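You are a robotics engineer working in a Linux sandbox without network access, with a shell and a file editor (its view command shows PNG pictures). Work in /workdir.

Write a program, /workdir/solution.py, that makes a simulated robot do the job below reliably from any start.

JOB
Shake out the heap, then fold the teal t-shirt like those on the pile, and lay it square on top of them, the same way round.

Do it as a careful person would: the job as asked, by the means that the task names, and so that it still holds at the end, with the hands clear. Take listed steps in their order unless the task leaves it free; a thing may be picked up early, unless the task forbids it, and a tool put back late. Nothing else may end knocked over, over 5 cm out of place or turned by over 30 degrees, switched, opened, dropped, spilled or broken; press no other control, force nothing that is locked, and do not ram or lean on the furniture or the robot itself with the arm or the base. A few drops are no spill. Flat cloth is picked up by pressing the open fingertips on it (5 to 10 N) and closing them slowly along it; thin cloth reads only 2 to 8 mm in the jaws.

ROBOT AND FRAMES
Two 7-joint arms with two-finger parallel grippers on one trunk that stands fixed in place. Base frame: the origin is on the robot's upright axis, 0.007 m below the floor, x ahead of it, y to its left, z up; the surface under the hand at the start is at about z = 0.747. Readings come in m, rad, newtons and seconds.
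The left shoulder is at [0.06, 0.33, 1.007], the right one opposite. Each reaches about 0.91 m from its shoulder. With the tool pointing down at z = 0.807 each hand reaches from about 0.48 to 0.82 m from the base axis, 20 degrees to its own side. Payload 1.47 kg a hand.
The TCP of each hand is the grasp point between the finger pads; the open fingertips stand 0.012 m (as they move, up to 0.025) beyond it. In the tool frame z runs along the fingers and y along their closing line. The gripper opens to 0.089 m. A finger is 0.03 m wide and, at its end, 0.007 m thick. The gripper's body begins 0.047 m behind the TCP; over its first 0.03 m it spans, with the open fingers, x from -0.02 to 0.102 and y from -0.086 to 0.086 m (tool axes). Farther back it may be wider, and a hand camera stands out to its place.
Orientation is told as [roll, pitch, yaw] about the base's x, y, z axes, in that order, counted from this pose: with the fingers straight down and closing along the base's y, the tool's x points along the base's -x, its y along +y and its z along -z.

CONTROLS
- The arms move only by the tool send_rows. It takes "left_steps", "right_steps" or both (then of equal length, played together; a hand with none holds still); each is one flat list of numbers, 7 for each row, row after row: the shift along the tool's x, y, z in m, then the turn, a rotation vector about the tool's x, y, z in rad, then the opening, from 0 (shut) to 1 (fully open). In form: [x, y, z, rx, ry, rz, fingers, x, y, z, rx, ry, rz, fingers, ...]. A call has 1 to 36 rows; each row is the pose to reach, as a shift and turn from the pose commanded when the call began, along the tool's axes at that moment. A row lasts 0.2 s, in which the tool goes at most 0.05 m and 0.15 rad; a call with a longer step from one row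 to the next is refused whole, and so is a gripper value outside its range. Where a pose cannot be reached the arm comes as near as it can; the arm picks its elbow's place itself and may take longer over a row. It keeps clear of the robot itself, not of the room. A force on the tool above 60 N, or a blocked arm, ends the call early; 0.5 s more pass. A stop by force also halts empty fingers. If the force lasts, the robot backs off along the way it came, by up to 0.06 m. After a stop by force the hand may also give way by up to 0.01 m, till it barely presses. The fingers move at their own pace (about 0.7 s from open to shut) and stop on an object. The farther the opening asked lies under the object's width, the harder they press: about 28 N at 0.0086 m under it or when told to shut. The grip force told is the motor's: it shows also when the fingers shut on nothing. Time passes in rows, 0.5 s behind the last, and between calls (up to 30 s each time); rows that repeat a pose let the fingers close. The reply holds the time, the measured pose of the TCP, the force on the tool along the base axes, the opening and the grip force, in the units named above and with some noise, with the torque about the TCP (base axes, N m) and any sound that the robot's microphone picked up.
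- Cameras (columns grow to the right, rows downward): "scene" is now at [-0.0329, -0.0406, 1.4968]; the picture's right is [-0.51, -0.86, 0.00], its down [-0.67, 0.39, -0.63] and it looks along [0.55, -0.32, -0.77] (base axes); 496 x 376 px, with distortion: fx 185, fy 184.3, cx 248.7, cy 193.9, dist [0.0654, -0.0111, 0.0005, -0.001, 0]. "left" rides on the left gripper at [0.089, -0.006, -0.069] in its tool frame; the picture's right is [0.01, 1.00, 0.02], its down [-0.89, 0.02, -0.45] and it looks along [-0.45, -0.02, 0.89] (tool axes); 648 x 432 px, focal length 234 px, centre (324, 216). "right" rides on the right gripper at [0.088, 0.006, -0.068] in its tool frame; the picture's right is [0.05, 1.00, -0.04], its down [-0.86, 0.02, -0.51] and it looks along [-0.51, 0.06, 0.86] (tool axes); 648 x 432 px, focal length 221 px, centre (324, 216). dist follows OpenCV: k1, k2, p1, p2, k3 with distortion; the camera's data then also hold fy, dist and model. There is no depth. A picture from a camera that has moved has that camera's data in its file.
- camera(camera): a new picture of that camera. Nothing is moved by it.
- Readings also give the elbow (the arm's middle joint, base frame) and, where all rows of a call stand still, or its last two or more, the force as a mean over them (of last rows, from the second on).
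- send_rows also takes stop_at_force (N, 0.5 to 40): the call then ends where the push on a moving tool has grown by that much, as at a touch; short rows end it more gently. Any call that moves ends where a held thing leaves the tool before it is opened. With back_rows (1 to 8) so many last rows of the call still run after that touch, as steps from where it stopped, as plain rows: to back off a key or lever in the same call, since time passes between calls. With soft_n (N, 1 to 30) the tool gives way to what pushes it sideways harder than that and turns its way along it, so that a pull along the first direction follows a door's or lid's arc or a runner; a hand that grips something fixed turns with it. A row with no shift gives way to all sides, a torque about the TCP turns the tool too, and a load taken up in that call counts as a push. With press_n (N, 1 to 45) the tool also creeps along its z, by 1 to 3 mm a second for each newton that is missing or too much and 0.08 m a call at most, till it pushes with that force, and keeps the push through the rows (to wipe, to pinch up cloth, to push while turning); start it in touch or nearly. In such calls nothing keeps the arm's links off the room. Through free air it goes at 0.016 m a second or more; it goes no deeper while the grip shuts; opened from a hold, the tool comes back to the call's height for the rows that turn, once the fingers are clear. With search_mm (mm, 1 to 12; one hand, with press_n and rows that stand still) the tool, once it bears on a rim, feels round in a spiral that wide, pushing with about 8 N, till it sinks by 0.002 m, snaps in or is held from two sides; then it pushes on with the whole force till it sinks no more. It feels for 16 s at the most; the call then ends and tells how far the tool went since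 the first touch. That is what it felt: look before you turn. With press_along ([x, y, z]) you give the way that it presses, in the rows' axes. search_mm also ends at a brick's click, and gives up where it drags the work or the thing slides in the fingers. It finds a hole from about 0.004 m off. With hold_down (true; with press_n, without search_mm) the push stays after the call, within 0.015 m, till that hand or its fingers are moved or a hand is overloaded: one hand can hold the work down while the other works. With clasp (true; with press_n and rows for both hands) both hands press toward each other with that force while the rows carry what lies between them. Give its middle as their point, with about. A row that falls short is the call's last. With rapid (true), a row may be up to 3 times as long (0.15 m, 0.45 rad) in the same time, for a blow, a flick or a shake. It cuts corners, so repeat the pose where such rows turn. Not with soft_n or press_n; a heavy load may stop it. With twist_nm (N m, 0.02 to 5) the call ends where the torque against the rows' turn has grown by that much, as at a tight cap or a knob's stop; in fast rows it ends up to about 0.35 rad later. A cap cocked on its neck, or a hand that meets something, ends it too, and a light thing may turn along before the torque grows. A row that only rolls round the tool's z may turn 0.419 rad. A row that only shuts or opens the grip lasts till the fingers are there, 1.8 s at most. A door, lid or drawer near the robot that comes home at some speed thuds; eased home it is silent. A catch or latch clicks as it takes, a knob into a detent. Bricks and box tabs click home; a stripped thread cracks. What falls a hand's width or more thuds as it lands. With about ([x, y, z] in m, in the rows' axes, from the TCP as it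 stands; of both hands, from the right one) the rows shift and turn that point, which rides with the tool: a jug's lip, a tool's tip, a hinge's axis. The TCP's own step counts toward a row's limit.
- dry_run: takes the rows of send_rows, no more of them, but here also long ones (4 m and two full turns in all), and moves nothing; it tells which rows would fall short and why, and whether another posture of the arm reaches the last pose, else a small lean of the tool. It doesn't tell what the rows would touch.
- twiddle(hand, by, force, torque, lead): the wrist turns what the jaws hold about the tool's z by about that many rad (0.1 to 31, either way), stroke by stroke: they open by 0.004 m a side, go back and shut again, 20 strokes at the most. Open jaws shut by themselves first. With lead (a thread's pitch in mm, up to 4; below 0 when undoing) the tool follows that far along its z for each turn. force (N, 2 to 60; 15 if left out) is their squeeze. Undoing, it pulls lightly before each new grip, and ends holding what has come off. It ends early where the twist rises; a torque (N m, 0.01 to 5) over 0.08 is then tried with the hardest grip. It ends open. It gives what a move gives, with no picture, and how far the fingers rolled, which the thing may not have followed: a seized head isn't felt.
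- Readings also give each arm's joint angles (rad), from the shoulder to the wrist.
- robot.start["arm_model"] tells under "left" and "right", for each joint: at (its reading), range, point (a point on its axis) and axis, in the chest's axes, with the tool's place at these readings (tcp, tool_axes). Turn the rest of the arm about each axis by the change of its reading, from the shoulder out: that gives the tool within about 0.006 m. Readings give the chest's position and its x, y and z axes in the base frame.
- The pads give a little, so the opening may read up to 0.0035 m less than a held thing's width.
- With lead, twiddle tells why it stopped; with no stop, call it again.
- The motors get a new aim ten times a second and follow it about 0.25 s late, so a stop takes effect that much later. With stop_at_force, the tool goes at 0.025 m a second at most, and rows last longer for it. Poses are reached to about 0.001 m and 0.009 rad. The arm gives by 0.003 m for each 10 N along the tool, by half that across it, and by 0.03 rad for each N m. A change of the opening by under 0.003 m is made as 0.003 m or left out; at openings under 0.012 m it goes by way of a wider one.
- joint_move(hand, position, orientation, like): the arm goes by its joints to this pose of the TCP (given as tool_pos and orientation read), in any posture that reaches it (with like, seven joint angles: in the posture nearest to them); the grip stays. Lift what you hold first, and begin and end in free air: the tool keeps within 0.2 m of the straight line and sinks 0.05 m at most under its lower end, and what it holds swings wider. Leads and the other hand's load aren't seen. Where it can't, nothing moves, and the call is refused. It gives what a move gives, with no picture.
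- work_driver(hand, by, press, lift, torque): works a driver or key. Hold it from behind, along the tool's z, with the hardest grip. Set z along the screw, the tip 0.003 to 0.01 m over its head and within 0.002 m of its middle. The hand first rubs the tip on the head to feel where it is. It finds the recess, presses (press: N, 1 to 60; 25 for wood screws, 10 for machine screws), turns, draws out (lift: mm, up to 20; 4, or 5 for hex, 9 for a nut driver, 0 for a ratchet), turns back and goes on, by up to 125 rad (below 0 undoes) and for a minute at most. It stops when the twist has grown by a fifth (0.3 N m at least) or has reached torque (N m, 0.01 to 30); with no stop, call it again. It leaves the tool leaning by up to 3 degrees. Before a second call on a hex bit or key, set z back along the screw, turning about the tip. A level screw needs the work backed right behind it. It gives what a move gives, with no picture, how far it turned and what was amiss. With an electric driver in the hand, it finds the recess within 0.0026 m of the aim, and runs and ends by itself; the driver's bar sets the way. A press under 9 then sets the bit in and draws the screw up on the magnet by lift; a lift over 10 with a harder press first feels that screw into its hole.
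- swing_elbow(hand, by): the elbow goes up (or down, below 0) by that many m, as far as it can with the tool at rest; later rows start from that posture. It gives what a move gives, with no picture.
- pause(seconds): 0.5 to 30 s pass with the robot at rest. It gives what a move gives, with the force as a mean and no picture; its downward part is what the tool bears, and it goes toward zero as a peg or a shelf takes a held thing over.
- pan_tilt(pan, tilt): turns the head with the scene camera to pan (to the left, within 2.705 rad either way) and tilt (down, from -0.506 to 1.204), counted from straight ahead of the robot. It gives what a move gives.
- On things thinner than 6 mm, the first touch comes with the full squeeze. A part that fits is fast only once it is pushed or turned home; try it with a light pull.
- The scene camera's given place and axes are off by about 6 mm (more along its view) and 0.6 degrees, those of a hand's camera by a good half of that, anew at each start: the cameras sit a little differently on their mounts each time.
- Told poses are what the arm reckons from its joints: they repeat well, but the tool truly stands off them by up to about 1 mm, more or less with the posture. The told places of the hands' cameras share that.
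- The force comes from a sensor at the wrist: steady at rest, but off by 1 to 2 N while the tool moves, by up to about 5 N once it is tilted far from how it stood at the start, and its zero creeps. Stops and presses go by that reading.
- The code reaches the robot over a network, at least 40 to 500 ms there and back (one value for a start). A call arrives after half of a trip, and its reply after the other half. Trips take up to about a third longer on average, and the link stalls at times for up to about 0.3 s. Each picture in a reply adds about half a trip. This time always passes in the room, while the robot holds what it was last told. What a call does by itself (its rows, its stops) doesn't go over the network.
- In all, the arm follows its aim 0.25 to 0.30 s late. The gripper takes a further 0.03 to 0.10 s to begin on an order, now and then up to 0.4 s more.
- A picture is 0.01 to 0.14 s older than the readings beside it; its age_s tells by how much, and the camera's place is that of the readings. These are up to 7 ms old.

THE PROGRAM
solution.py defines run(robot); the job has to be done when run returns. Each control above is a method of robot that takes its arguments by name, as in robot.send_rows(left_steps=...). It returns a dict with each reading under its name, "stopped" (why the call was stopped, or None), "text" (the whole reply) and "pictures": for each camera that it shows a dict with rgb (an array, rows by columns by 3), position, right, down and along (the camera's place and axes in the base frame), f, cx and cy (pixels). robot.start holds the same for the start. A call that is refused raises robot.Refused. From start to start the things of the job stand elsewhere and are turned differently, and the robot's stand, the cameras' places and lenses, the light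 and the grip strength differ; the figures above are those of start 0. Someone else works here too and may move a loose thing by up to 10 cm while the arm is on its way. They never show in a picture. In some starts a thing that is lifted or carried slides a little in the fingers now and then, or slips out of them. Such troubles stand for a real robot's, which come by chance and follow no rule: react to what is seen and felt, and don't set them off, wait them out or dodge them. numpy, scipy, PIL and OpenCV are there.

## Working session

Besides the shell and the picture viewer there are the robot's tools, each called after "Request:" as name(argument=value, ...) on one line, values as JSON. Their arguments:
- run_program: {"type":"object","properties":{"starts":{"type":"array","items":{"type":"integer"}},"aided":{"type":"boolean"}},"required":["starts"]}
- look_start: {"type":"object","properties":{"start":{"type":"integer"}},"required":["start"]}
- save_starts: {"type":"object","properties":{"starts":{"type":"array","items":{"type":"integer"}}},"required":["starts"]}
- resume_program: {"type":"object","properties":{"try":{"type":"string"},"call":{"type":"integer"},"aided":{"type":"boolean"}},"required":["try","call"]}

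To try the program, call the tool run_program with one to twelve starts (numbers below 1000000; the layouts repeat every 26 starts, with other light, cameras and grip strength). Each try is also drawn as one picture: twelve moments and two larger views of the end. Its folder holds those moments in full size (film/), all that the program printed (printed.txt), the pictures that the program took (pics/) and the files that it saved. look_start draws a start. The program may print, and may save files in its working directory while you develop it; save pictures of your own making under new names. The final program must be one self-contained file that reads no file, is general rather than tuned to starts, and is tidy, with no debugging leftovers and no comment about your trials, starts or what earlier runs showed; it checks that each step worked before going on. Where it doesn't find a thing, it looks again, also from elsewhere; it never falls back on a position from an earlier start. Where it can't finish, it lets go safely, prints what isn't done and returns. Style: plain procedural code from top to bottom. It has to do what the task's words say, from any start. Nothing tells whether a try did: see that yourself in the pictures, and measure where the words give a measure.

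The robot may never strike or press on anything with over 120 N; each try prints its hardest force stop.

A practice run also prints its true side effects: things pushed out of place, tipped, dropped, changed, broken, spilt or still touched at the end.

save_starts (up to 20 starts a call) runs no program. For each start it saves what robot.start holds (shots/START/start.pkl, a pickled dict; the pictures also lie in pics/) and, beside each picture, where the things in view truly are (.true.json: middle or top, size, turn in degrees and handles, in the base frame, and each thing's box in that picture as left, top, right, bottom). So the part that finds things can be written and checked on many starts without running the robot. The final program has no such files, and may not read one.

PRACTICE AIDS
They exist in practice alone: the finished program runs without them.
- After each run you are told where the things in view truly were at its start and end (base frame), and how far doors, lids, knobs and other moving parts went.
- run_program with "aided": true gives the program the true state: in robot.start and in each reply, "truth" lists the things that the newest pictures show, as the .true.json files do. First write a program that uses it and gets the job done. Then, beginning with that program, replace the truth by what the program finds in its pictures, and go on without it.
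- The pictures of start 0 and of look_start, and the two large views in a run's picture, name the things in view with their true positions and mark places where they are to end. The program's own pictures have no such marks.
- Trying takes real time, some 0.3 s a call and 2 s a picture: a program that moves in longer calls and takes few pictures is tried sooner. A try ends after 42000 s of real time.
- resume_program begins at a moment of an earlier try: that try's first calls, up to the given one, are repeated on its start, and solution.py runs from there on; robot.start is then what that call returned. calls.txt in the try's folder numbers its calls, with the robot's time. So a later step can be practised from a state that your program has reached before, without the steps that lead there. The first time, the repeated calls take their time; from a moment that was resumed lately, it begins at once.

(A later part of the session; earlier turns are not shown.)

```bash
cd /workdir && cat build.sh && wc -l src/* && cat src/10_motion.py src/20_vision.py
```

```text
#!/bin/bash
# ./build.sh [extra files]  -> solution.py with logging ; ./build.sh final -> clean
cd /workdir
if [ "$1" = final ]; then cat src/*.py | grep -v '#D$' > solution.py; else cat src/*.py "$@" dev/debug.py > solution.py; fi
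python3 -m py_compile solution.py && wc -l solution.py
python3 dev/names.py
  219 src/10_motion.py
  377 src/20_vision.py
   80 src/25_fit.py
  439 src/30_unfold.py
  381 src/40_fold.py
   27 src/90_run.py
 1523 total
"""Shake out a heaped t-shirt, fold it like those on the pile and lay it on top of them."""
from contextlib import suppress
from types import SimpleNamespace

import cv2
import numpy as np
from scipy import ndimage, optimize
from scipy.spatial.transform import Rotation

HANDS = ("left", "right")
SHOULDER = {"left": np.array([0.06, 0.33, 1.007]), "right": np.array([0.06, -0.33, 1.007])}
REST = {"left": np.array([0.38, 0.50, 1.12]), "right": np.array([0.42, -0.50, 1.15])}
WRIST_REACH, WRIST_OFFSET, HAND_LENGTH, FINGERTIP = 0.649, 0.076, 0.247, 0.025
FULL_GAP = 0.089
NOMINAL_TABLE = 0.747
PILE_HEIGHT, FINAL_HEIGHT = 0.036, 0.058
PATIENCE = 3000
FINGERS_DOWN, TOOL_AT_ZERO = np.diag([1.0, -1, -1]), np.diag([-1.0, 1, -1])
TILTS = np.dstack(np.meshgrid(*[np.linspace(-1.32, 1.32, 67)] * 2)).reshape(-1, 2)


class Unfinished(Exception):
    """The job cannot go on."""


# ---------------------------------------------------------------- geometry

def size(v):
    return np.linalg.norm(v, axis=-1)


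def unit(v):
    return np.asarray(v, float) / max(size(v), 1e-9)


def heading(v):
    return np.arctan2(v[..., 1], v[..., 0])


def ray(angle):
    return np.stack([np.cos(angle), np.sin(angle)], -1)


def left_of(v):
    return v[..., ::-1] * (-1, 1)


def wrap(angle, period=2 * np.pi):
    return (angle + period / 2) % period - period / 2


def turned(points, angle):
    points = np.asarray(points)
    return points[..., :1] * ray(angle) + points[..., 1:] * left_of(ray(angle))


def excess(value, scale):
    """A cost that is nothing up to 0, and 1 at `scale`."""
    return (np.maximum(value, 0) / scale) ** 2


def cheapest(cost, low, high):
    """The least cost and its parameters, found by sampling ever more closely round the best ones."""
    random = np.random.default_rng(0)
    plans = random.uniform(low, high, (8000, len(low)))
    for width in (0.08, 0.04, 0.02, 0.01):
        best = plans[np.argsort(cost(plans))[:20]]
        plans = np.clip(random.normal(np.repeat(best, 100, axis=0), width * np.subtract(high, low)), low, high)
    costs = cost(plans)
    return costs.min(), plans[np.argmin(costs)]


# ---------------------------------------------------------------- arm motion
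# A pose is the TCP's x, y and z, the heading of the tool's x, the fingers' tilt toward x and y, and their gap.

def axes(pose):
    tilt = Rotation.from_rotvec([pose[5], -pose[4], 0])
    return (tilt * Rotation.from_euler("z", pose[3])).as_matrix() @ FINGERS_DOWN


def pointing(tilt):
    angle = size(tilt)[..., None]
    return np.concatenate([tilt * np.sinc(angle / np.pi), -np.cos(angle)], -1)


def where(job, hand):
    measured = Rotation.from_euler("xyz", job.reply[hand + "_orientation"]).as_matrix() @ TOOL_AT_ZERO
    tilt = unit(measured[:2, 2]) * np.arccos(np.clip(-measured[2, 2], -1, 1))
    yaw = heading(Rotation.from_rotvec([-tilt[1], tilt[0], 0]).apply(measured[:, 0]))
    yaw = job.yaw[hand] + wrap(yaw - job.yaw[hand])
    return np.array([*job.reply[hand + "_tool_pos"], yaw, *tilt, job.gap[hand]])


def fingertips(pose):
    return pose[:3] + FINGERTIP * pointing(pose[4:6])


def changed(pose, shift=(0, 0, 0), gap=None):
    return np.array([*(pose[:3] + shift), *pose[3:6], pose[6] if gap is None else gap])


def from_shoulder(hand, points):
    return np.asarray(points)[..., :2] - SHOULDER[hand][:2]


def spare_reach(hand, tips, tilt):
    """How far the arm is from being stretched."""
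    fingers = pointing(tilt)
    wrist = tips - (HAND_LENGTH + FINGERTIP) * fingers - SHOULDER[hand]
    axial = (wrist * fingers).sum(-1)
    radial = np.sqrt(np.maximum(size(wrist) ** 2 - axial ** 2, 0))
    return WRIST_REACH - np.hypot(axial, radial - WRIST_OFFSET)


def spare_on_table(job, hand, points, yaw, leans):
    """The most reach that a hand has to spare with both fingertips on the table."""
    tips = np.insert(points, 2, job.table, axis=-1)
    return np.max([spare_reach(hand, tips, lean * ray(yaw)) for lean in leans], axis=0)


def pose_at(job, hand, point, height, yaw, gap=0.0, lean=0.0, roll=0.0):
    """The pose with the fingertips' lowest corner at a height over a point, tilted as wanted if the reach allows.

    Leaning keeps both fingertips equally high, and rolling does not.
    """
    tilts = TILTS + (lean, roll)
    corner = np.abs(np.sin(tilts)) @ (0.012, 0.006 + gap / 2)
    tips = np.column_stack([point + 0.011 * np.tanh(5 * tilts[:, :1]) * ray(yaw), job.table + height + corner])
    cost = TILTS ** 2 @ (1, 1 + 300 * gap) + 300 * np.maximum(0.015 - spare_reach(hand, tips, turned(tilts, yaw)), 0)
    wrists = tips - HAND_LENGTH * pointing(turned(tilts, yaw))
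    cost += 300 * sum(np.maximum(0.27 - size(from_shoulder(side, wrists)), 0) for side in HANDS)
    too_flat = (tilts[:, 0] < -0.3 - 5 * height) | (size(tilts) > 0.9 + 2 * height)
    best = np.argmin(cost + 1000 * too_flat)
    tilt = turned(tilts[best], yaw)
    return np.array([*(tips[best] - FINGERTIP * pointing(tilt)), yaw, *tilt, gap])


def within_reach(hand, pose):
    """The pose, tilted farther outward if the arm needs that."""
    pose = pose.copy()
    for _ in range(60):
        if spare_reach(hand, fingertips(pose), pose[4:6]) < 0.012:
            pose[4:6] += 0.01 * unit(from_shoulder(hand, pose))
    return pose


def in_rows(job, routes, shift, turn, soft=False):
    """The routes cut into rows of a greatest shift and turn, the hands in step with each other."""
    routes = {hand: np.array([where(job, hand), *route]) for hand, route in routes.items()}
    legs = np.array([np.diff(route, axis=0) for route in routes.values()])
    rows = np.max([size(legs[..., :3]) / shift, (np.abs(legs[..., 3]) + size(legs[..., 4:6])) / turn,
                   soft * np.abs(legs[..., 6]) / 0.025], axis=(0, 1))
    marks = np.concatenate([[0], np.cumsum(np.maximum(np.ceil(rows), 1))])
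    times = sorted([*np.arange(1, marks[-1] + 1), *([0.4, marks[-1] - 0.4] if soft else [])])
    return {hand: np.array([np.interp(times, marks, column) for column in route.T]).T
            for hand, route in routes.items()}


def play(job, paths, **options):
    """Send one pose per row, or more rows where it is too far; tells whether all rows were played."""
    pace = 3 if options.get("rapid") else 1
    paths = in_rows(job, paths, 0.0495 * pace, 0.148 * pace)
    for first in range(0, len(next(iter(paths.values()))), 36):
        steps = {}
        for hand, path in paths.items():
            here = where(job, hand)
            frame = axes(here)
            steps[hand + "_steps"] = [
                float(value) for pose in path[first:first + 36] for value in (
                    *(frame.T @ (pose[:3] - here[:3])),
                    *Rotation.from_matrix(frame.T @ axes(pose)).as_rotvec(),
                    np.clip(pose[6] / FULL_GAP, 0, 1))]
        job.reply = job.robot.send_rows(**steps, **options)
        cut = bool(job.reply["stopped"]) or "out of reach" in job.reply["text"]
        for hand, path in paths.items():
            rows = path[first:first + 36]
            last = np.argmin(size(rows[:, :3] - job.reply[hand + "_tool_pos"])) if cut else -1
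            job.yaw[hand], job.gap[hand] = rows[last, 3], rows[last, 6]
        log_move(job, paths, options)  #D
        if cut:
            return False
    return True


def glide(job, routes, step=0.045, **options):
    """Move through waypoints, starting and ending softly."""
    return play(job, in_rows(job, routes, step, 0.14, soft=True), **options)


def lifted_clear(job, hand):
    here = where(job, hand)
    return changed(here, (0, 0, max(0.0, job.table + 0.16 - here[2])))


def unwind(job, hand, pose):
    """Bring an empty hand to a pose in free air with the elbow up and the wrist within its range, if it can."""
    outward = float(heading(from_shoulder(hand, pose)))
    with suppress(job.robot.Refused):
        job.reply = job.robot.joint_move(
            hand=hand, position=pose[:3].tolist(),
            orientation=Rotation.from_matrix(axes(pose) @ TOOL_AT_ZERO).as_euler("xyz").tolist(),
            like=[outward if hand == "right" else -outward, -0.2, 0, 1.7, 0, 1.5, 0])
        job.yaw[hand] = pose[3]
        log_move(job, {hand: [where(job, hand)]}, {"joint": 1})  #D


def travel(job, hand, pose):
    """Raise an empty hand and bring it to a pose, in a posture that leaves room for the other arm."""
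    arrived = size(where(job, hand) - pose) < 0.02 or glide(job, {hand: [lifted_clear(job, hand), pose]})
    if not arrived or abs(job.reply[hand + "_joint angles"][2]) > 0.3:
        unwind(job, hand, pose)


def rest_pose(hand):
    return np.array([*REST[hand], heading(from_shoulder(hand, REST[hand])), 0, 0, FULL_GAP])


def park(job, hand):
    travel(job, hand, rest_pose(hand))

# ---------------------------------------------------------------- seeing
# Pictures are redrawn onto a map of the table, whose columns run along x and whose rows run along y.

CELL = 0.002
MAP_ORIGIN = np.array([0.10, -1.15])
MAP_SHAPE = (800, 500)
TEAL = (56, 90, 88)


def to_cells(points):
    return (np.asarray(points) - MAP_ORIGIN) / CELL


def from_cells(cells):
    return np.asarray(cells) * CELL + MAP_ORIGIN


def map_points():
    return from_cells(np.dstack(np.meshgrid(np.arange(MAP_SHAPE[1]), np.arange(MAP_SHAPE[0]))))


def points_of(mask):
    return from_cells(np.argwhere(mask)[:, ::-1])


def sample(field, points):
    cells = np.rint(to_cells(points)).astype(int)
    return field[np.clip(cells[..., 1], 0, MAP_SHAPE[0] - 1), np.clip(cells[..., 0], 0, MAP_SHAPE[1] - 1)]


def depth_in(mask):
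    return cv2.distanceTransform(np.pad(mask, 1).astype(np.uint8), cv2.DIST_L2, 5)[1:-1, 1:-1] * CELL


def distance_to(mask):
    return np.minimum(cv2.distanceTransform((~mask).astype(np.uint8), cv2.DIST_L2, 5), 1e4) * CELL


def outside_of(mask):
    """The distance from a mask's outline, below zero within it."""
    return distance_to(mask) - depth_in(mask)


def grown(mask, radius):
    return distance_to(mask) <= radius


def opened(mask, radius):
    return grown(depth_in(mask) > radius, radius) & mask


def area(mask):
    return mask.sum() * CELL ** 2


def pieces(mask, least=0.0):
    """The connected parts of a mask, largest first."""
    count, labels, stats, _ = cv2.connectedComponentsWithStats(mask.astype(np.uint8))
    order = sorted(range(1, count), key=lambda k: -stats[k, cv2.CC_STAT_AREA])
    return [labels == k for k in order if stats[k, cv2.CC_STAT_AREA] * CELL ** 2 > least]


def outline(mask):
    contours = cv2.findContours(mask.astype(np.uint8), cv2.RETR_EXTERNAL, cv2.CHAIN_APPROX_NONE)[0]
    return from_cells(max(contours, key=len)[:, 0])


def filled(polygon):
    corners = np.rint(to_cells(polygon)).astype(np.int32)
    return cv2.fillPoly(np.zeros(MAP_SHAPE, np.uint8), [corners], 1) > 0


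def hull(mask):
    return filled(cv2.convexHull(points_of(mask).astype(np.float32))[:, 0])


def pixels(picture, points):
    offset = np.asarray(points) - picture["position"]
    depth = np.maximum(offset @ picture["along"], 1e-3)
    x, y = offset @ picture["right"] / depth, offset @ picture["down"] / depth
    k1, k2 = picture.get("dist", (0, 0))[:2]
    square = np.minimum(x * x + y * y, 3)
    bulge = 1 + k1 * square + k2 * square ** 2
    return np.stack([picture["cx"] + picture["f"] * x * bulge,
                     picture["cy"] + picture.get("fy", picture["f"]) * y * bulge], -1).astype(np.float32)


def unhidden(picture, pose):
    """The pixels of a hand's picture that its own gripper does not cover."""
    clear = np.ones(picture["rgb"].shape[:2], np.uint8)
    clear[int(picture["cy"] + 0.62 * picture["f"]):] = 0
    half = pose[6] / 2
    for side in (-1, 1):
        finger = np.array([(x, side * y, z) for x in (-0.02, 0.02) for y, z in (
            (half - 0.005, 0.02), (half + 0.013, 0.02), (half - 0.005, -0.05), (half + 0.04, -0.05))])
        shape = cv2.convexHull(pixels(picture, pose[:3] + finger @ axes(pose).T))
        cv2.fillConvexPoly(clear, shape.astype(np.int32), 0)
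    return clear


def redraw(picture, points):
    """The picture's colours at a grid of points in the room, and which of them it shows."""
    spots = pixels(picture, points)
    clear = picture.get("clear", np.ones(picture["rgb"].shape[:2], np.uint8))
    colours = cv2.remap(np.ascontiguousarray(picture["rgb"]), spots, None, cv2.INTER_LINEAR,
                        borderMode=cv2.BORDER_REPLICATE)
    return colours.astype(np.float32), cv2.remap(clear, spots, None, cv2.INTER_NEAREST) > 0


def from_above(picture, height):
    return redraw(picture, np.dstack([map_points(), np.full(MAP_SHAPE, height)]))


def teal(colours, level=0.03):
    red, green, blue = np.moveaxis(cv2.GaussianBlur(colours, (0, 0), 0.8), -1, 0)
    total = red + green + blue + 10
    return ((green - red) / total > level) & (blue > red) & (blue - red < 1.8 * (green - red))


def teal_things(colours, seen):
    return [ndimage.binary_fill_holes(piece) for piece in pieces(opened(teal(colours) & seen, 0.006), 0.008)]


def blueness(colours, mask):
    red, green, blue = np.median(colours[mask], axis=0)
    return (blue - red) / max(green - red, 1)


def print_in(colours, cloth):
    """The light part of the chest print, where the cloth shows it."""
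    plain = np.median(colours[cloth], axis=0)
    light = (depth_in(cloth) > 0.006) & (colours[..., 0] > 1.15 * plain[1]) & (colours[..., 1] > 1.15 * plain[1])
    return opened(light, 0.003)


def with_print(colours, cloth, allowed):
    """The cloth together with its print, which is not teal but is bluer than the table."""
    near = grown(hull(cloth), 0.02) & allowed & ~grown(cloth, 0.003)
    if near.any():
        smooth = cv2.GaussianBlur(colours, (0, 0), 0.8) + 3
        blue = smooth[..., 2] / smooth.sum(2)
        level = np.percentile(blue[near], 40)
        bluer = opened(near & (blue > level + max(0.45 * (np.median(blue[cloth]) - level), 0.04)), 0.003)
        cloth = pieces(cloth | grown(bluer, 0.004) & (grown(cloth, 0.003) | bluer))[0]
    return ndimage.binary_fill_holes(cloth)


def bare_table(colours, seen, cloth):
    """The stretch of table top round the cloth, up to the sharp edges of other things and of the table."""
    smooth = cv2.GaussianBlur(colours, (0, 0), 2.2) + 12
    shares = smooth / smooth.sum(2, keepdims=True)
    light = np.log(smooth.sum(2))
    tint = np.sqrt(sum((slope ** 2).sum(2) for slope in np.gradient(shares, axis=(0, 1))))
    slopes = np.dstack(np.gradient(light))
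    around = grown(cloth, 0.08) & ~grown(cloth, 0.02) & seen
    plain = slopes[around & (tint < 2 * np.median(tint[around]))]
    spread, directions = np.linalg.eigh(np.cov(plain.T))
    shade = np.linalg.norm(slopes @ directions / np.maximum(5 * np.sqrt(spread), 0.02), axis=2)
    edges = np.zeros(MAP_SHAPE, bool)
    for piece in pieces((tint > max(0.0022, 3.5 * np.median(tint[around]))) | (shade > 1), 0.0005):
        edges |= piece
    inner = pieces(depth_in(seen & ~edges & ~cloth) > 0.02, 0.01)
    return grown(max(inner, key=lambda piece: (piece & around).sum()), 0.026) if inner else seen & False


def photo(job, hand):
    picture = dict(job.robot.camera(camera=hand)["pictures"][hand])
    pose = changed(where(job, hand), gap=job.reply[hand + "_finger_gap"])
    picture["clear"] = unhidden(picture, pose)
    picture["position"] = picture["position"] + axes(pose) @ job.lens_shift[hand]
    log_photo(job, hand, picture)  #D
    return picture


def camera_mount(job, hand):
    """Where a hand's camera sits in the tool's frame, and the tilt that points its clear view straight down."""
    picture, pose = job.robot.start["pictures"].get(hand) or photo(job, hand), where(job, hand)
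    lens = (picture["position"] - pose[:3]) @ axes(pose)
    top_row = (picture["along"] - picture["down"] * picture["cy"] / picture["f"]) @ axes(pose)
    aim = unit(top_row) + unit(np.array([0, 0, 0.012]) - lens)
    return lens, np.arctan2(-aim[0], aim[2])


def view_pose(job, centre, height, yaw):
    """The pose of the right hand that brings its camera over `centre`, as nearly as the arm reaches."""
    lens, tilt = job.mount
    pose = np.array([*centre, job.table + height, yaw, *(tilt * ray(yaw)), FULL_GAP])
    pose[:3] -= axes(pose) @ lens
    pose[0] = max(pose[0], 0.27)
    while spare_reach("right", fingertips(pose), pose[4:6]) < 0.02:
        pose[:3] += 0.01 * unit(SHOULDER["right"] - pose[:3])
    return pose


def look(job, centre, height, yaw=0.0):
    travel(job, "right", view_pose(job, centre, height, yaw))
    return photo(job, "right")


def shirt_in(job, picture, above=0.005):
    """The loose shirt as a picture shows it on the table, or None."""
    colours, seen = from_above(picture, job.table + above)
    pile = grown(job.pile.mask, 0.008)
    lens = picture["position"]
    scale = (lens[2] - job.table - above) / (lens[2] - job.table - PILE_HEIGHT)
    pile = hull(pile | filled(lens[:2] + (outline(pile) - lens[:2]) * scale))
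    found = pieces(opened(teal(colours) & seen & ~pile & (job.room > -0.05), 0.003), 0.006)
    if not found:
        return None
    mask = with_print(colours, found[0], seen & ~pile & (job.room > 0))
    return SimpleNamespace(mask=mask, colours=colours, print=print_in(colours, mask),
                           centre=points_of(mask).mean(0), whole=not (grown(mask, 0.006) & ~seen).any())


def print_shift(job, picture):
    """How far from its place a picture shows the pile's print; None if that place is hidden."""
    colours, seen = from_above(picture, job.table + PILE_HEIGHT)
    around = size(map_points() - job.pile.print_at) < 0.052
    printed = points_of(print_in(colours, job.pile.mask) & around)
    if not seen[around].all():
        return None
    return printed.mean(0) - job.pile.print_at if len(printed) else np.ones(2)


def find_shirt(job, height=0.5, above=0.005):
    """Look where the shirt was last, and from elsewhere if that does not show all of it."""
    places = [job.shirt_at, job.middle, job.middle + (0, -0.25), job.middle + (-0.15, 0.1)]
    shirt = None
    for _ in range(4):
        picture = look(job, places.pop(0), height)
        moved = print_shift(job, picture)
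        log(job, "MOVED?", moved)  #D
        if moved is not None and size(moved) > 0.012:
            find_pile(job, job.pile.centre)
        shirt = shirt_in(job, picture, above) or shirt
        if shirt and shirt.whole:
            break
        places, height = ([shirt.centre] if shirt else []) + places, 0.58
    if not shirt:
        raise Unfinished("the t-shirt is not to be seen on the table")
    job.shirt_at = shirt.centre
    return shirt


def squared_up(mask, angle):
    """Middle, heading, length and width of a four-sided piece whose long sides run roughly toward `angle`."""
    edge, centre = outline(mask), points_of(mask).mean(0)
    for _ in range(2):
        local = turned(edge - centre, -angle)
        sides = local[np.abs(local[:, 0]) < np.ptp(local[:, 0]) / 2 - 0.04]
        if min((sides[:, 1] > 0).sum(), (sides[:, 1] < 0).sum()) > 20:
            angle += np.mean([np.arctan(np.polyfit(*sides[sides[:, 1] * side > 0].T, 1)[0]) for side in (-1, 1)])
    along, across = turned(edge, -angle).T
    low, high = np.transpose([np.percentile(along, (3, 99)), np.percentile(across, (6, 94))])
    return SimpleNamespace(mask=mask, centre=turned((low + high) / 2, angle), angle=wrap(angle),
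                           length=high[0] - low[0], width=high[1] - low[1])


def folded_shape(mask, printed):
    """The rectangle of a folded shirt that lies print up, heading toward its collar."""
    centre, _, degrees = cv2.minAreaRect(outline(mask).astype(np.float32))
    print_at = points_of(printed).mean(0)
    box = squared_up(mask, max(np.radians(degrees + 90 * np.arange(4)), key=lambda a: ray(a) @ (centre - print_at)))
    box.print_at = print_at
    return box


# ---------------------------------------------------------------- the table and what is on it

def pile_likeness(colours, mask):
    box = cv2.minAreaRect(outline(mask).astype(np.float32))[1]
    return area(mask) / (box[0] * box[1]) + min(area(print_in(colours, mask)) / area(mask), 0.08) * 5


def behind_front_edge(views, things):
    """The far side of the table's front edge: a sharp, straight line that all views show at the same place."""
    best, limit = (-np.inf,), outline(hull(things))
    for angle in np.radians(np.arange(-20, 20.1, 0.5)):
        offsets = np.linspace(0.1, (limit @ ray(angle)).min(), 150)
        grid = offsets[:, None, None] * ray(angle) + np.linspace(-0.75, 0.1, 60)[:, None] * left_of(ray(angle))
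        before, behind = grid - 0.006 * ray(angle), grid + 0.006 * ray(angle)
        steps = np.minimum([size(sample(colours, before) - sample(colours, behind)) for colours, _ in views], 50)
        shown = np.array([sample(seen, before) & sample(seen & ~things, behind) for _, seen in views])
        scores = ((steps * shown).sum(2) / (shown.sum(2) + 5)).min(0) * np.exp(2 * grid[..., 0].mean(1))
        best = max(best, (scores.max(), angle, offsets[np.argmax(scores)]))
    return map_points() @ ray(best[1]) > best[2]


def deepest_in_reach(mask):
    depth = depth_in(mask) * (size(from_shoulder("right", map_points())) < 0.62)
    return from_cells(np.unravel_index(np.argmax(depth), MAP_SHAPE)[::-1])


def survey(job):
    """Map the free table, the pile and the heap from several views."""
    bare, views, finds = np.zeros(MAP_SHAPE, bool), [], []
    for centre in ((0.48, -0.25), (0.58, -0.50), (0.62, -0.15), (0.45, -0.45)):
        colours, seen = from_above(look(job, centre, 0.6), job.table)
        views.append((colours, seen))
        things = [thing for thing in teal_things(colours, seen) if blueness(colours, thing) < 1.48]
        if things:
            bare |= bare_table(colours, seen, np.any(things, axis=0))
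        if len(things) >= 2:
            things.sort(key=lambda thing: -pile_likeness(colours, thing))
            heap = min(things[1:], key=lambda thing: abs(blueness(colours, thing) - blueness(colours, things[0])))
            finds.append((things[0], heap))
        if len(finds) == 2:
            break
    if not finds or not bare.any():
        raise Unfinished("the heap and the pile are not both to be seen")
    pile, heap = (np.any(masks, axis=0) for masks in zip(*finds))
    job.top = hull(bare | pile | heap) & behind_front_edge(views[:2], grown(pile | heap, 0.01))
    things = opened(job.top & ~bare & ~grown(pile | heap, 0.03), 0.012)
    job.free = job.top & ~np.any([np.zeros(MAP_SHAPE, bool), *pieces(things, 0.008)], axis=0)
    job.elbowroom = outside_of(job.top & ~job.free)
    job.shirt_at = points_of(heap).mean(0)
    job.middle = deepest_in_reach(job.free & ~pile)
    touch_table(job, deepest_in_reach(bare & job.top & ~heap))
    if not find_pile(job, points_of(finds[0][0]).mean(0)):
        raise Unfinished("the pile cannot be measured")
    align_camera(job)
    find_pile(job, job.pile.centre)


def touch_table(job, spot):
    high, above, below = (pose_at(job, "right", spot, height, 0.0, 0.04) for height in (0.15, 0.035, -0.04))
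    glide(job, {"right": [high, above]})
    if glide(job, {"right": [below]}, stop_at_force=4):
        raise Unfinished("the table is not felt where it was seen")
    play(job, {"right": [where(job, "right")] * 3}, press_n=5)
    job.table = fingertips(where(job, "right"))[2] + 0.001


def align_camera(job):
    """Correct the right camera's place on its hand, so that it sees the pile's print at one spot from everywhere."""
    spot = SHOULDER["right"][:2] + 0.45 * unit(from_shoulder("right", job.pile.centre))
    aside = job.pile.centre + 0.3 * unit(job.middle - job.pile.centre) - (0.06, 0)
    effects, shifts = [], []
    for centre, yaw in ((aside, 0.0), (spot, -0.9), (spot, 1.5)):
        picture = look(job, centre, 0.5, yaw)
        shift = print_shift(job, picture)
        if shift is not None:
            slope = (job.pile.print_at - picture["position"][:2]) / (picture["position"][2] - job.table - PILE_HEIGHT)
            effects.extend(np.hstack([np.eye(2), -np.column_stack([np.eye(2), slope]) @ axes(where(job, "right"))]))
            shifts.extend(shift)
    if len(shifts) == 6:
        correction = np.linalg.lstsq(effects, shifts, rcond=None)[0][2:]
        log(job, "ALIGN", correction, np.array(shifts))  #D
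        job.lens_shift["right"] = correction * (size(correction) < 0.025)


def pile_in(job, picture, near, height=PILE_HEIGHT):
    """The folded shirt that a picture shows whole, with its print, close to a point; or None."""
    colours, seen = from_above(picture, job.table + height)
    for mask in sorted(teal_things(colours, seen), key=lambda thing: size(points_of(thing).mean(0) - near))[:1]:
        prints = pieces(print_in(colours, hull(mask)), 0.001)
        if prints and not (grown(mask, 0.006) & ~seen).any():
            pile = folded_shape(mask, prints[0])
            log_map(job, "pile", colours, [mask, job.free], [pile.centre, pile.centre + 0.1 * ray(pile.angle)])  #D
            log(job, "PILE", pile.centre, pile.angle, pile.length, pile.width, "print", pile.print_at)  #D
            if size(pile.centre - near) < 0.14 and pile.length * pile.width < 0.058:
                return pile
    return None


def find_pile(job, near):
    """Measure the pile from straight above and note how much room is left round it; tells whether it was seen."""
    for height in (0.4, 0.5, 0.58):
        pile = pile_in(job, look(job, near, height), near)
        if pile:
            job.pile = pile
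            free = job.free & ~pile.mask
            job.room, job.gangway = -outside_of(free), outside_of(job.top & ~free)
            return True
    return False
```

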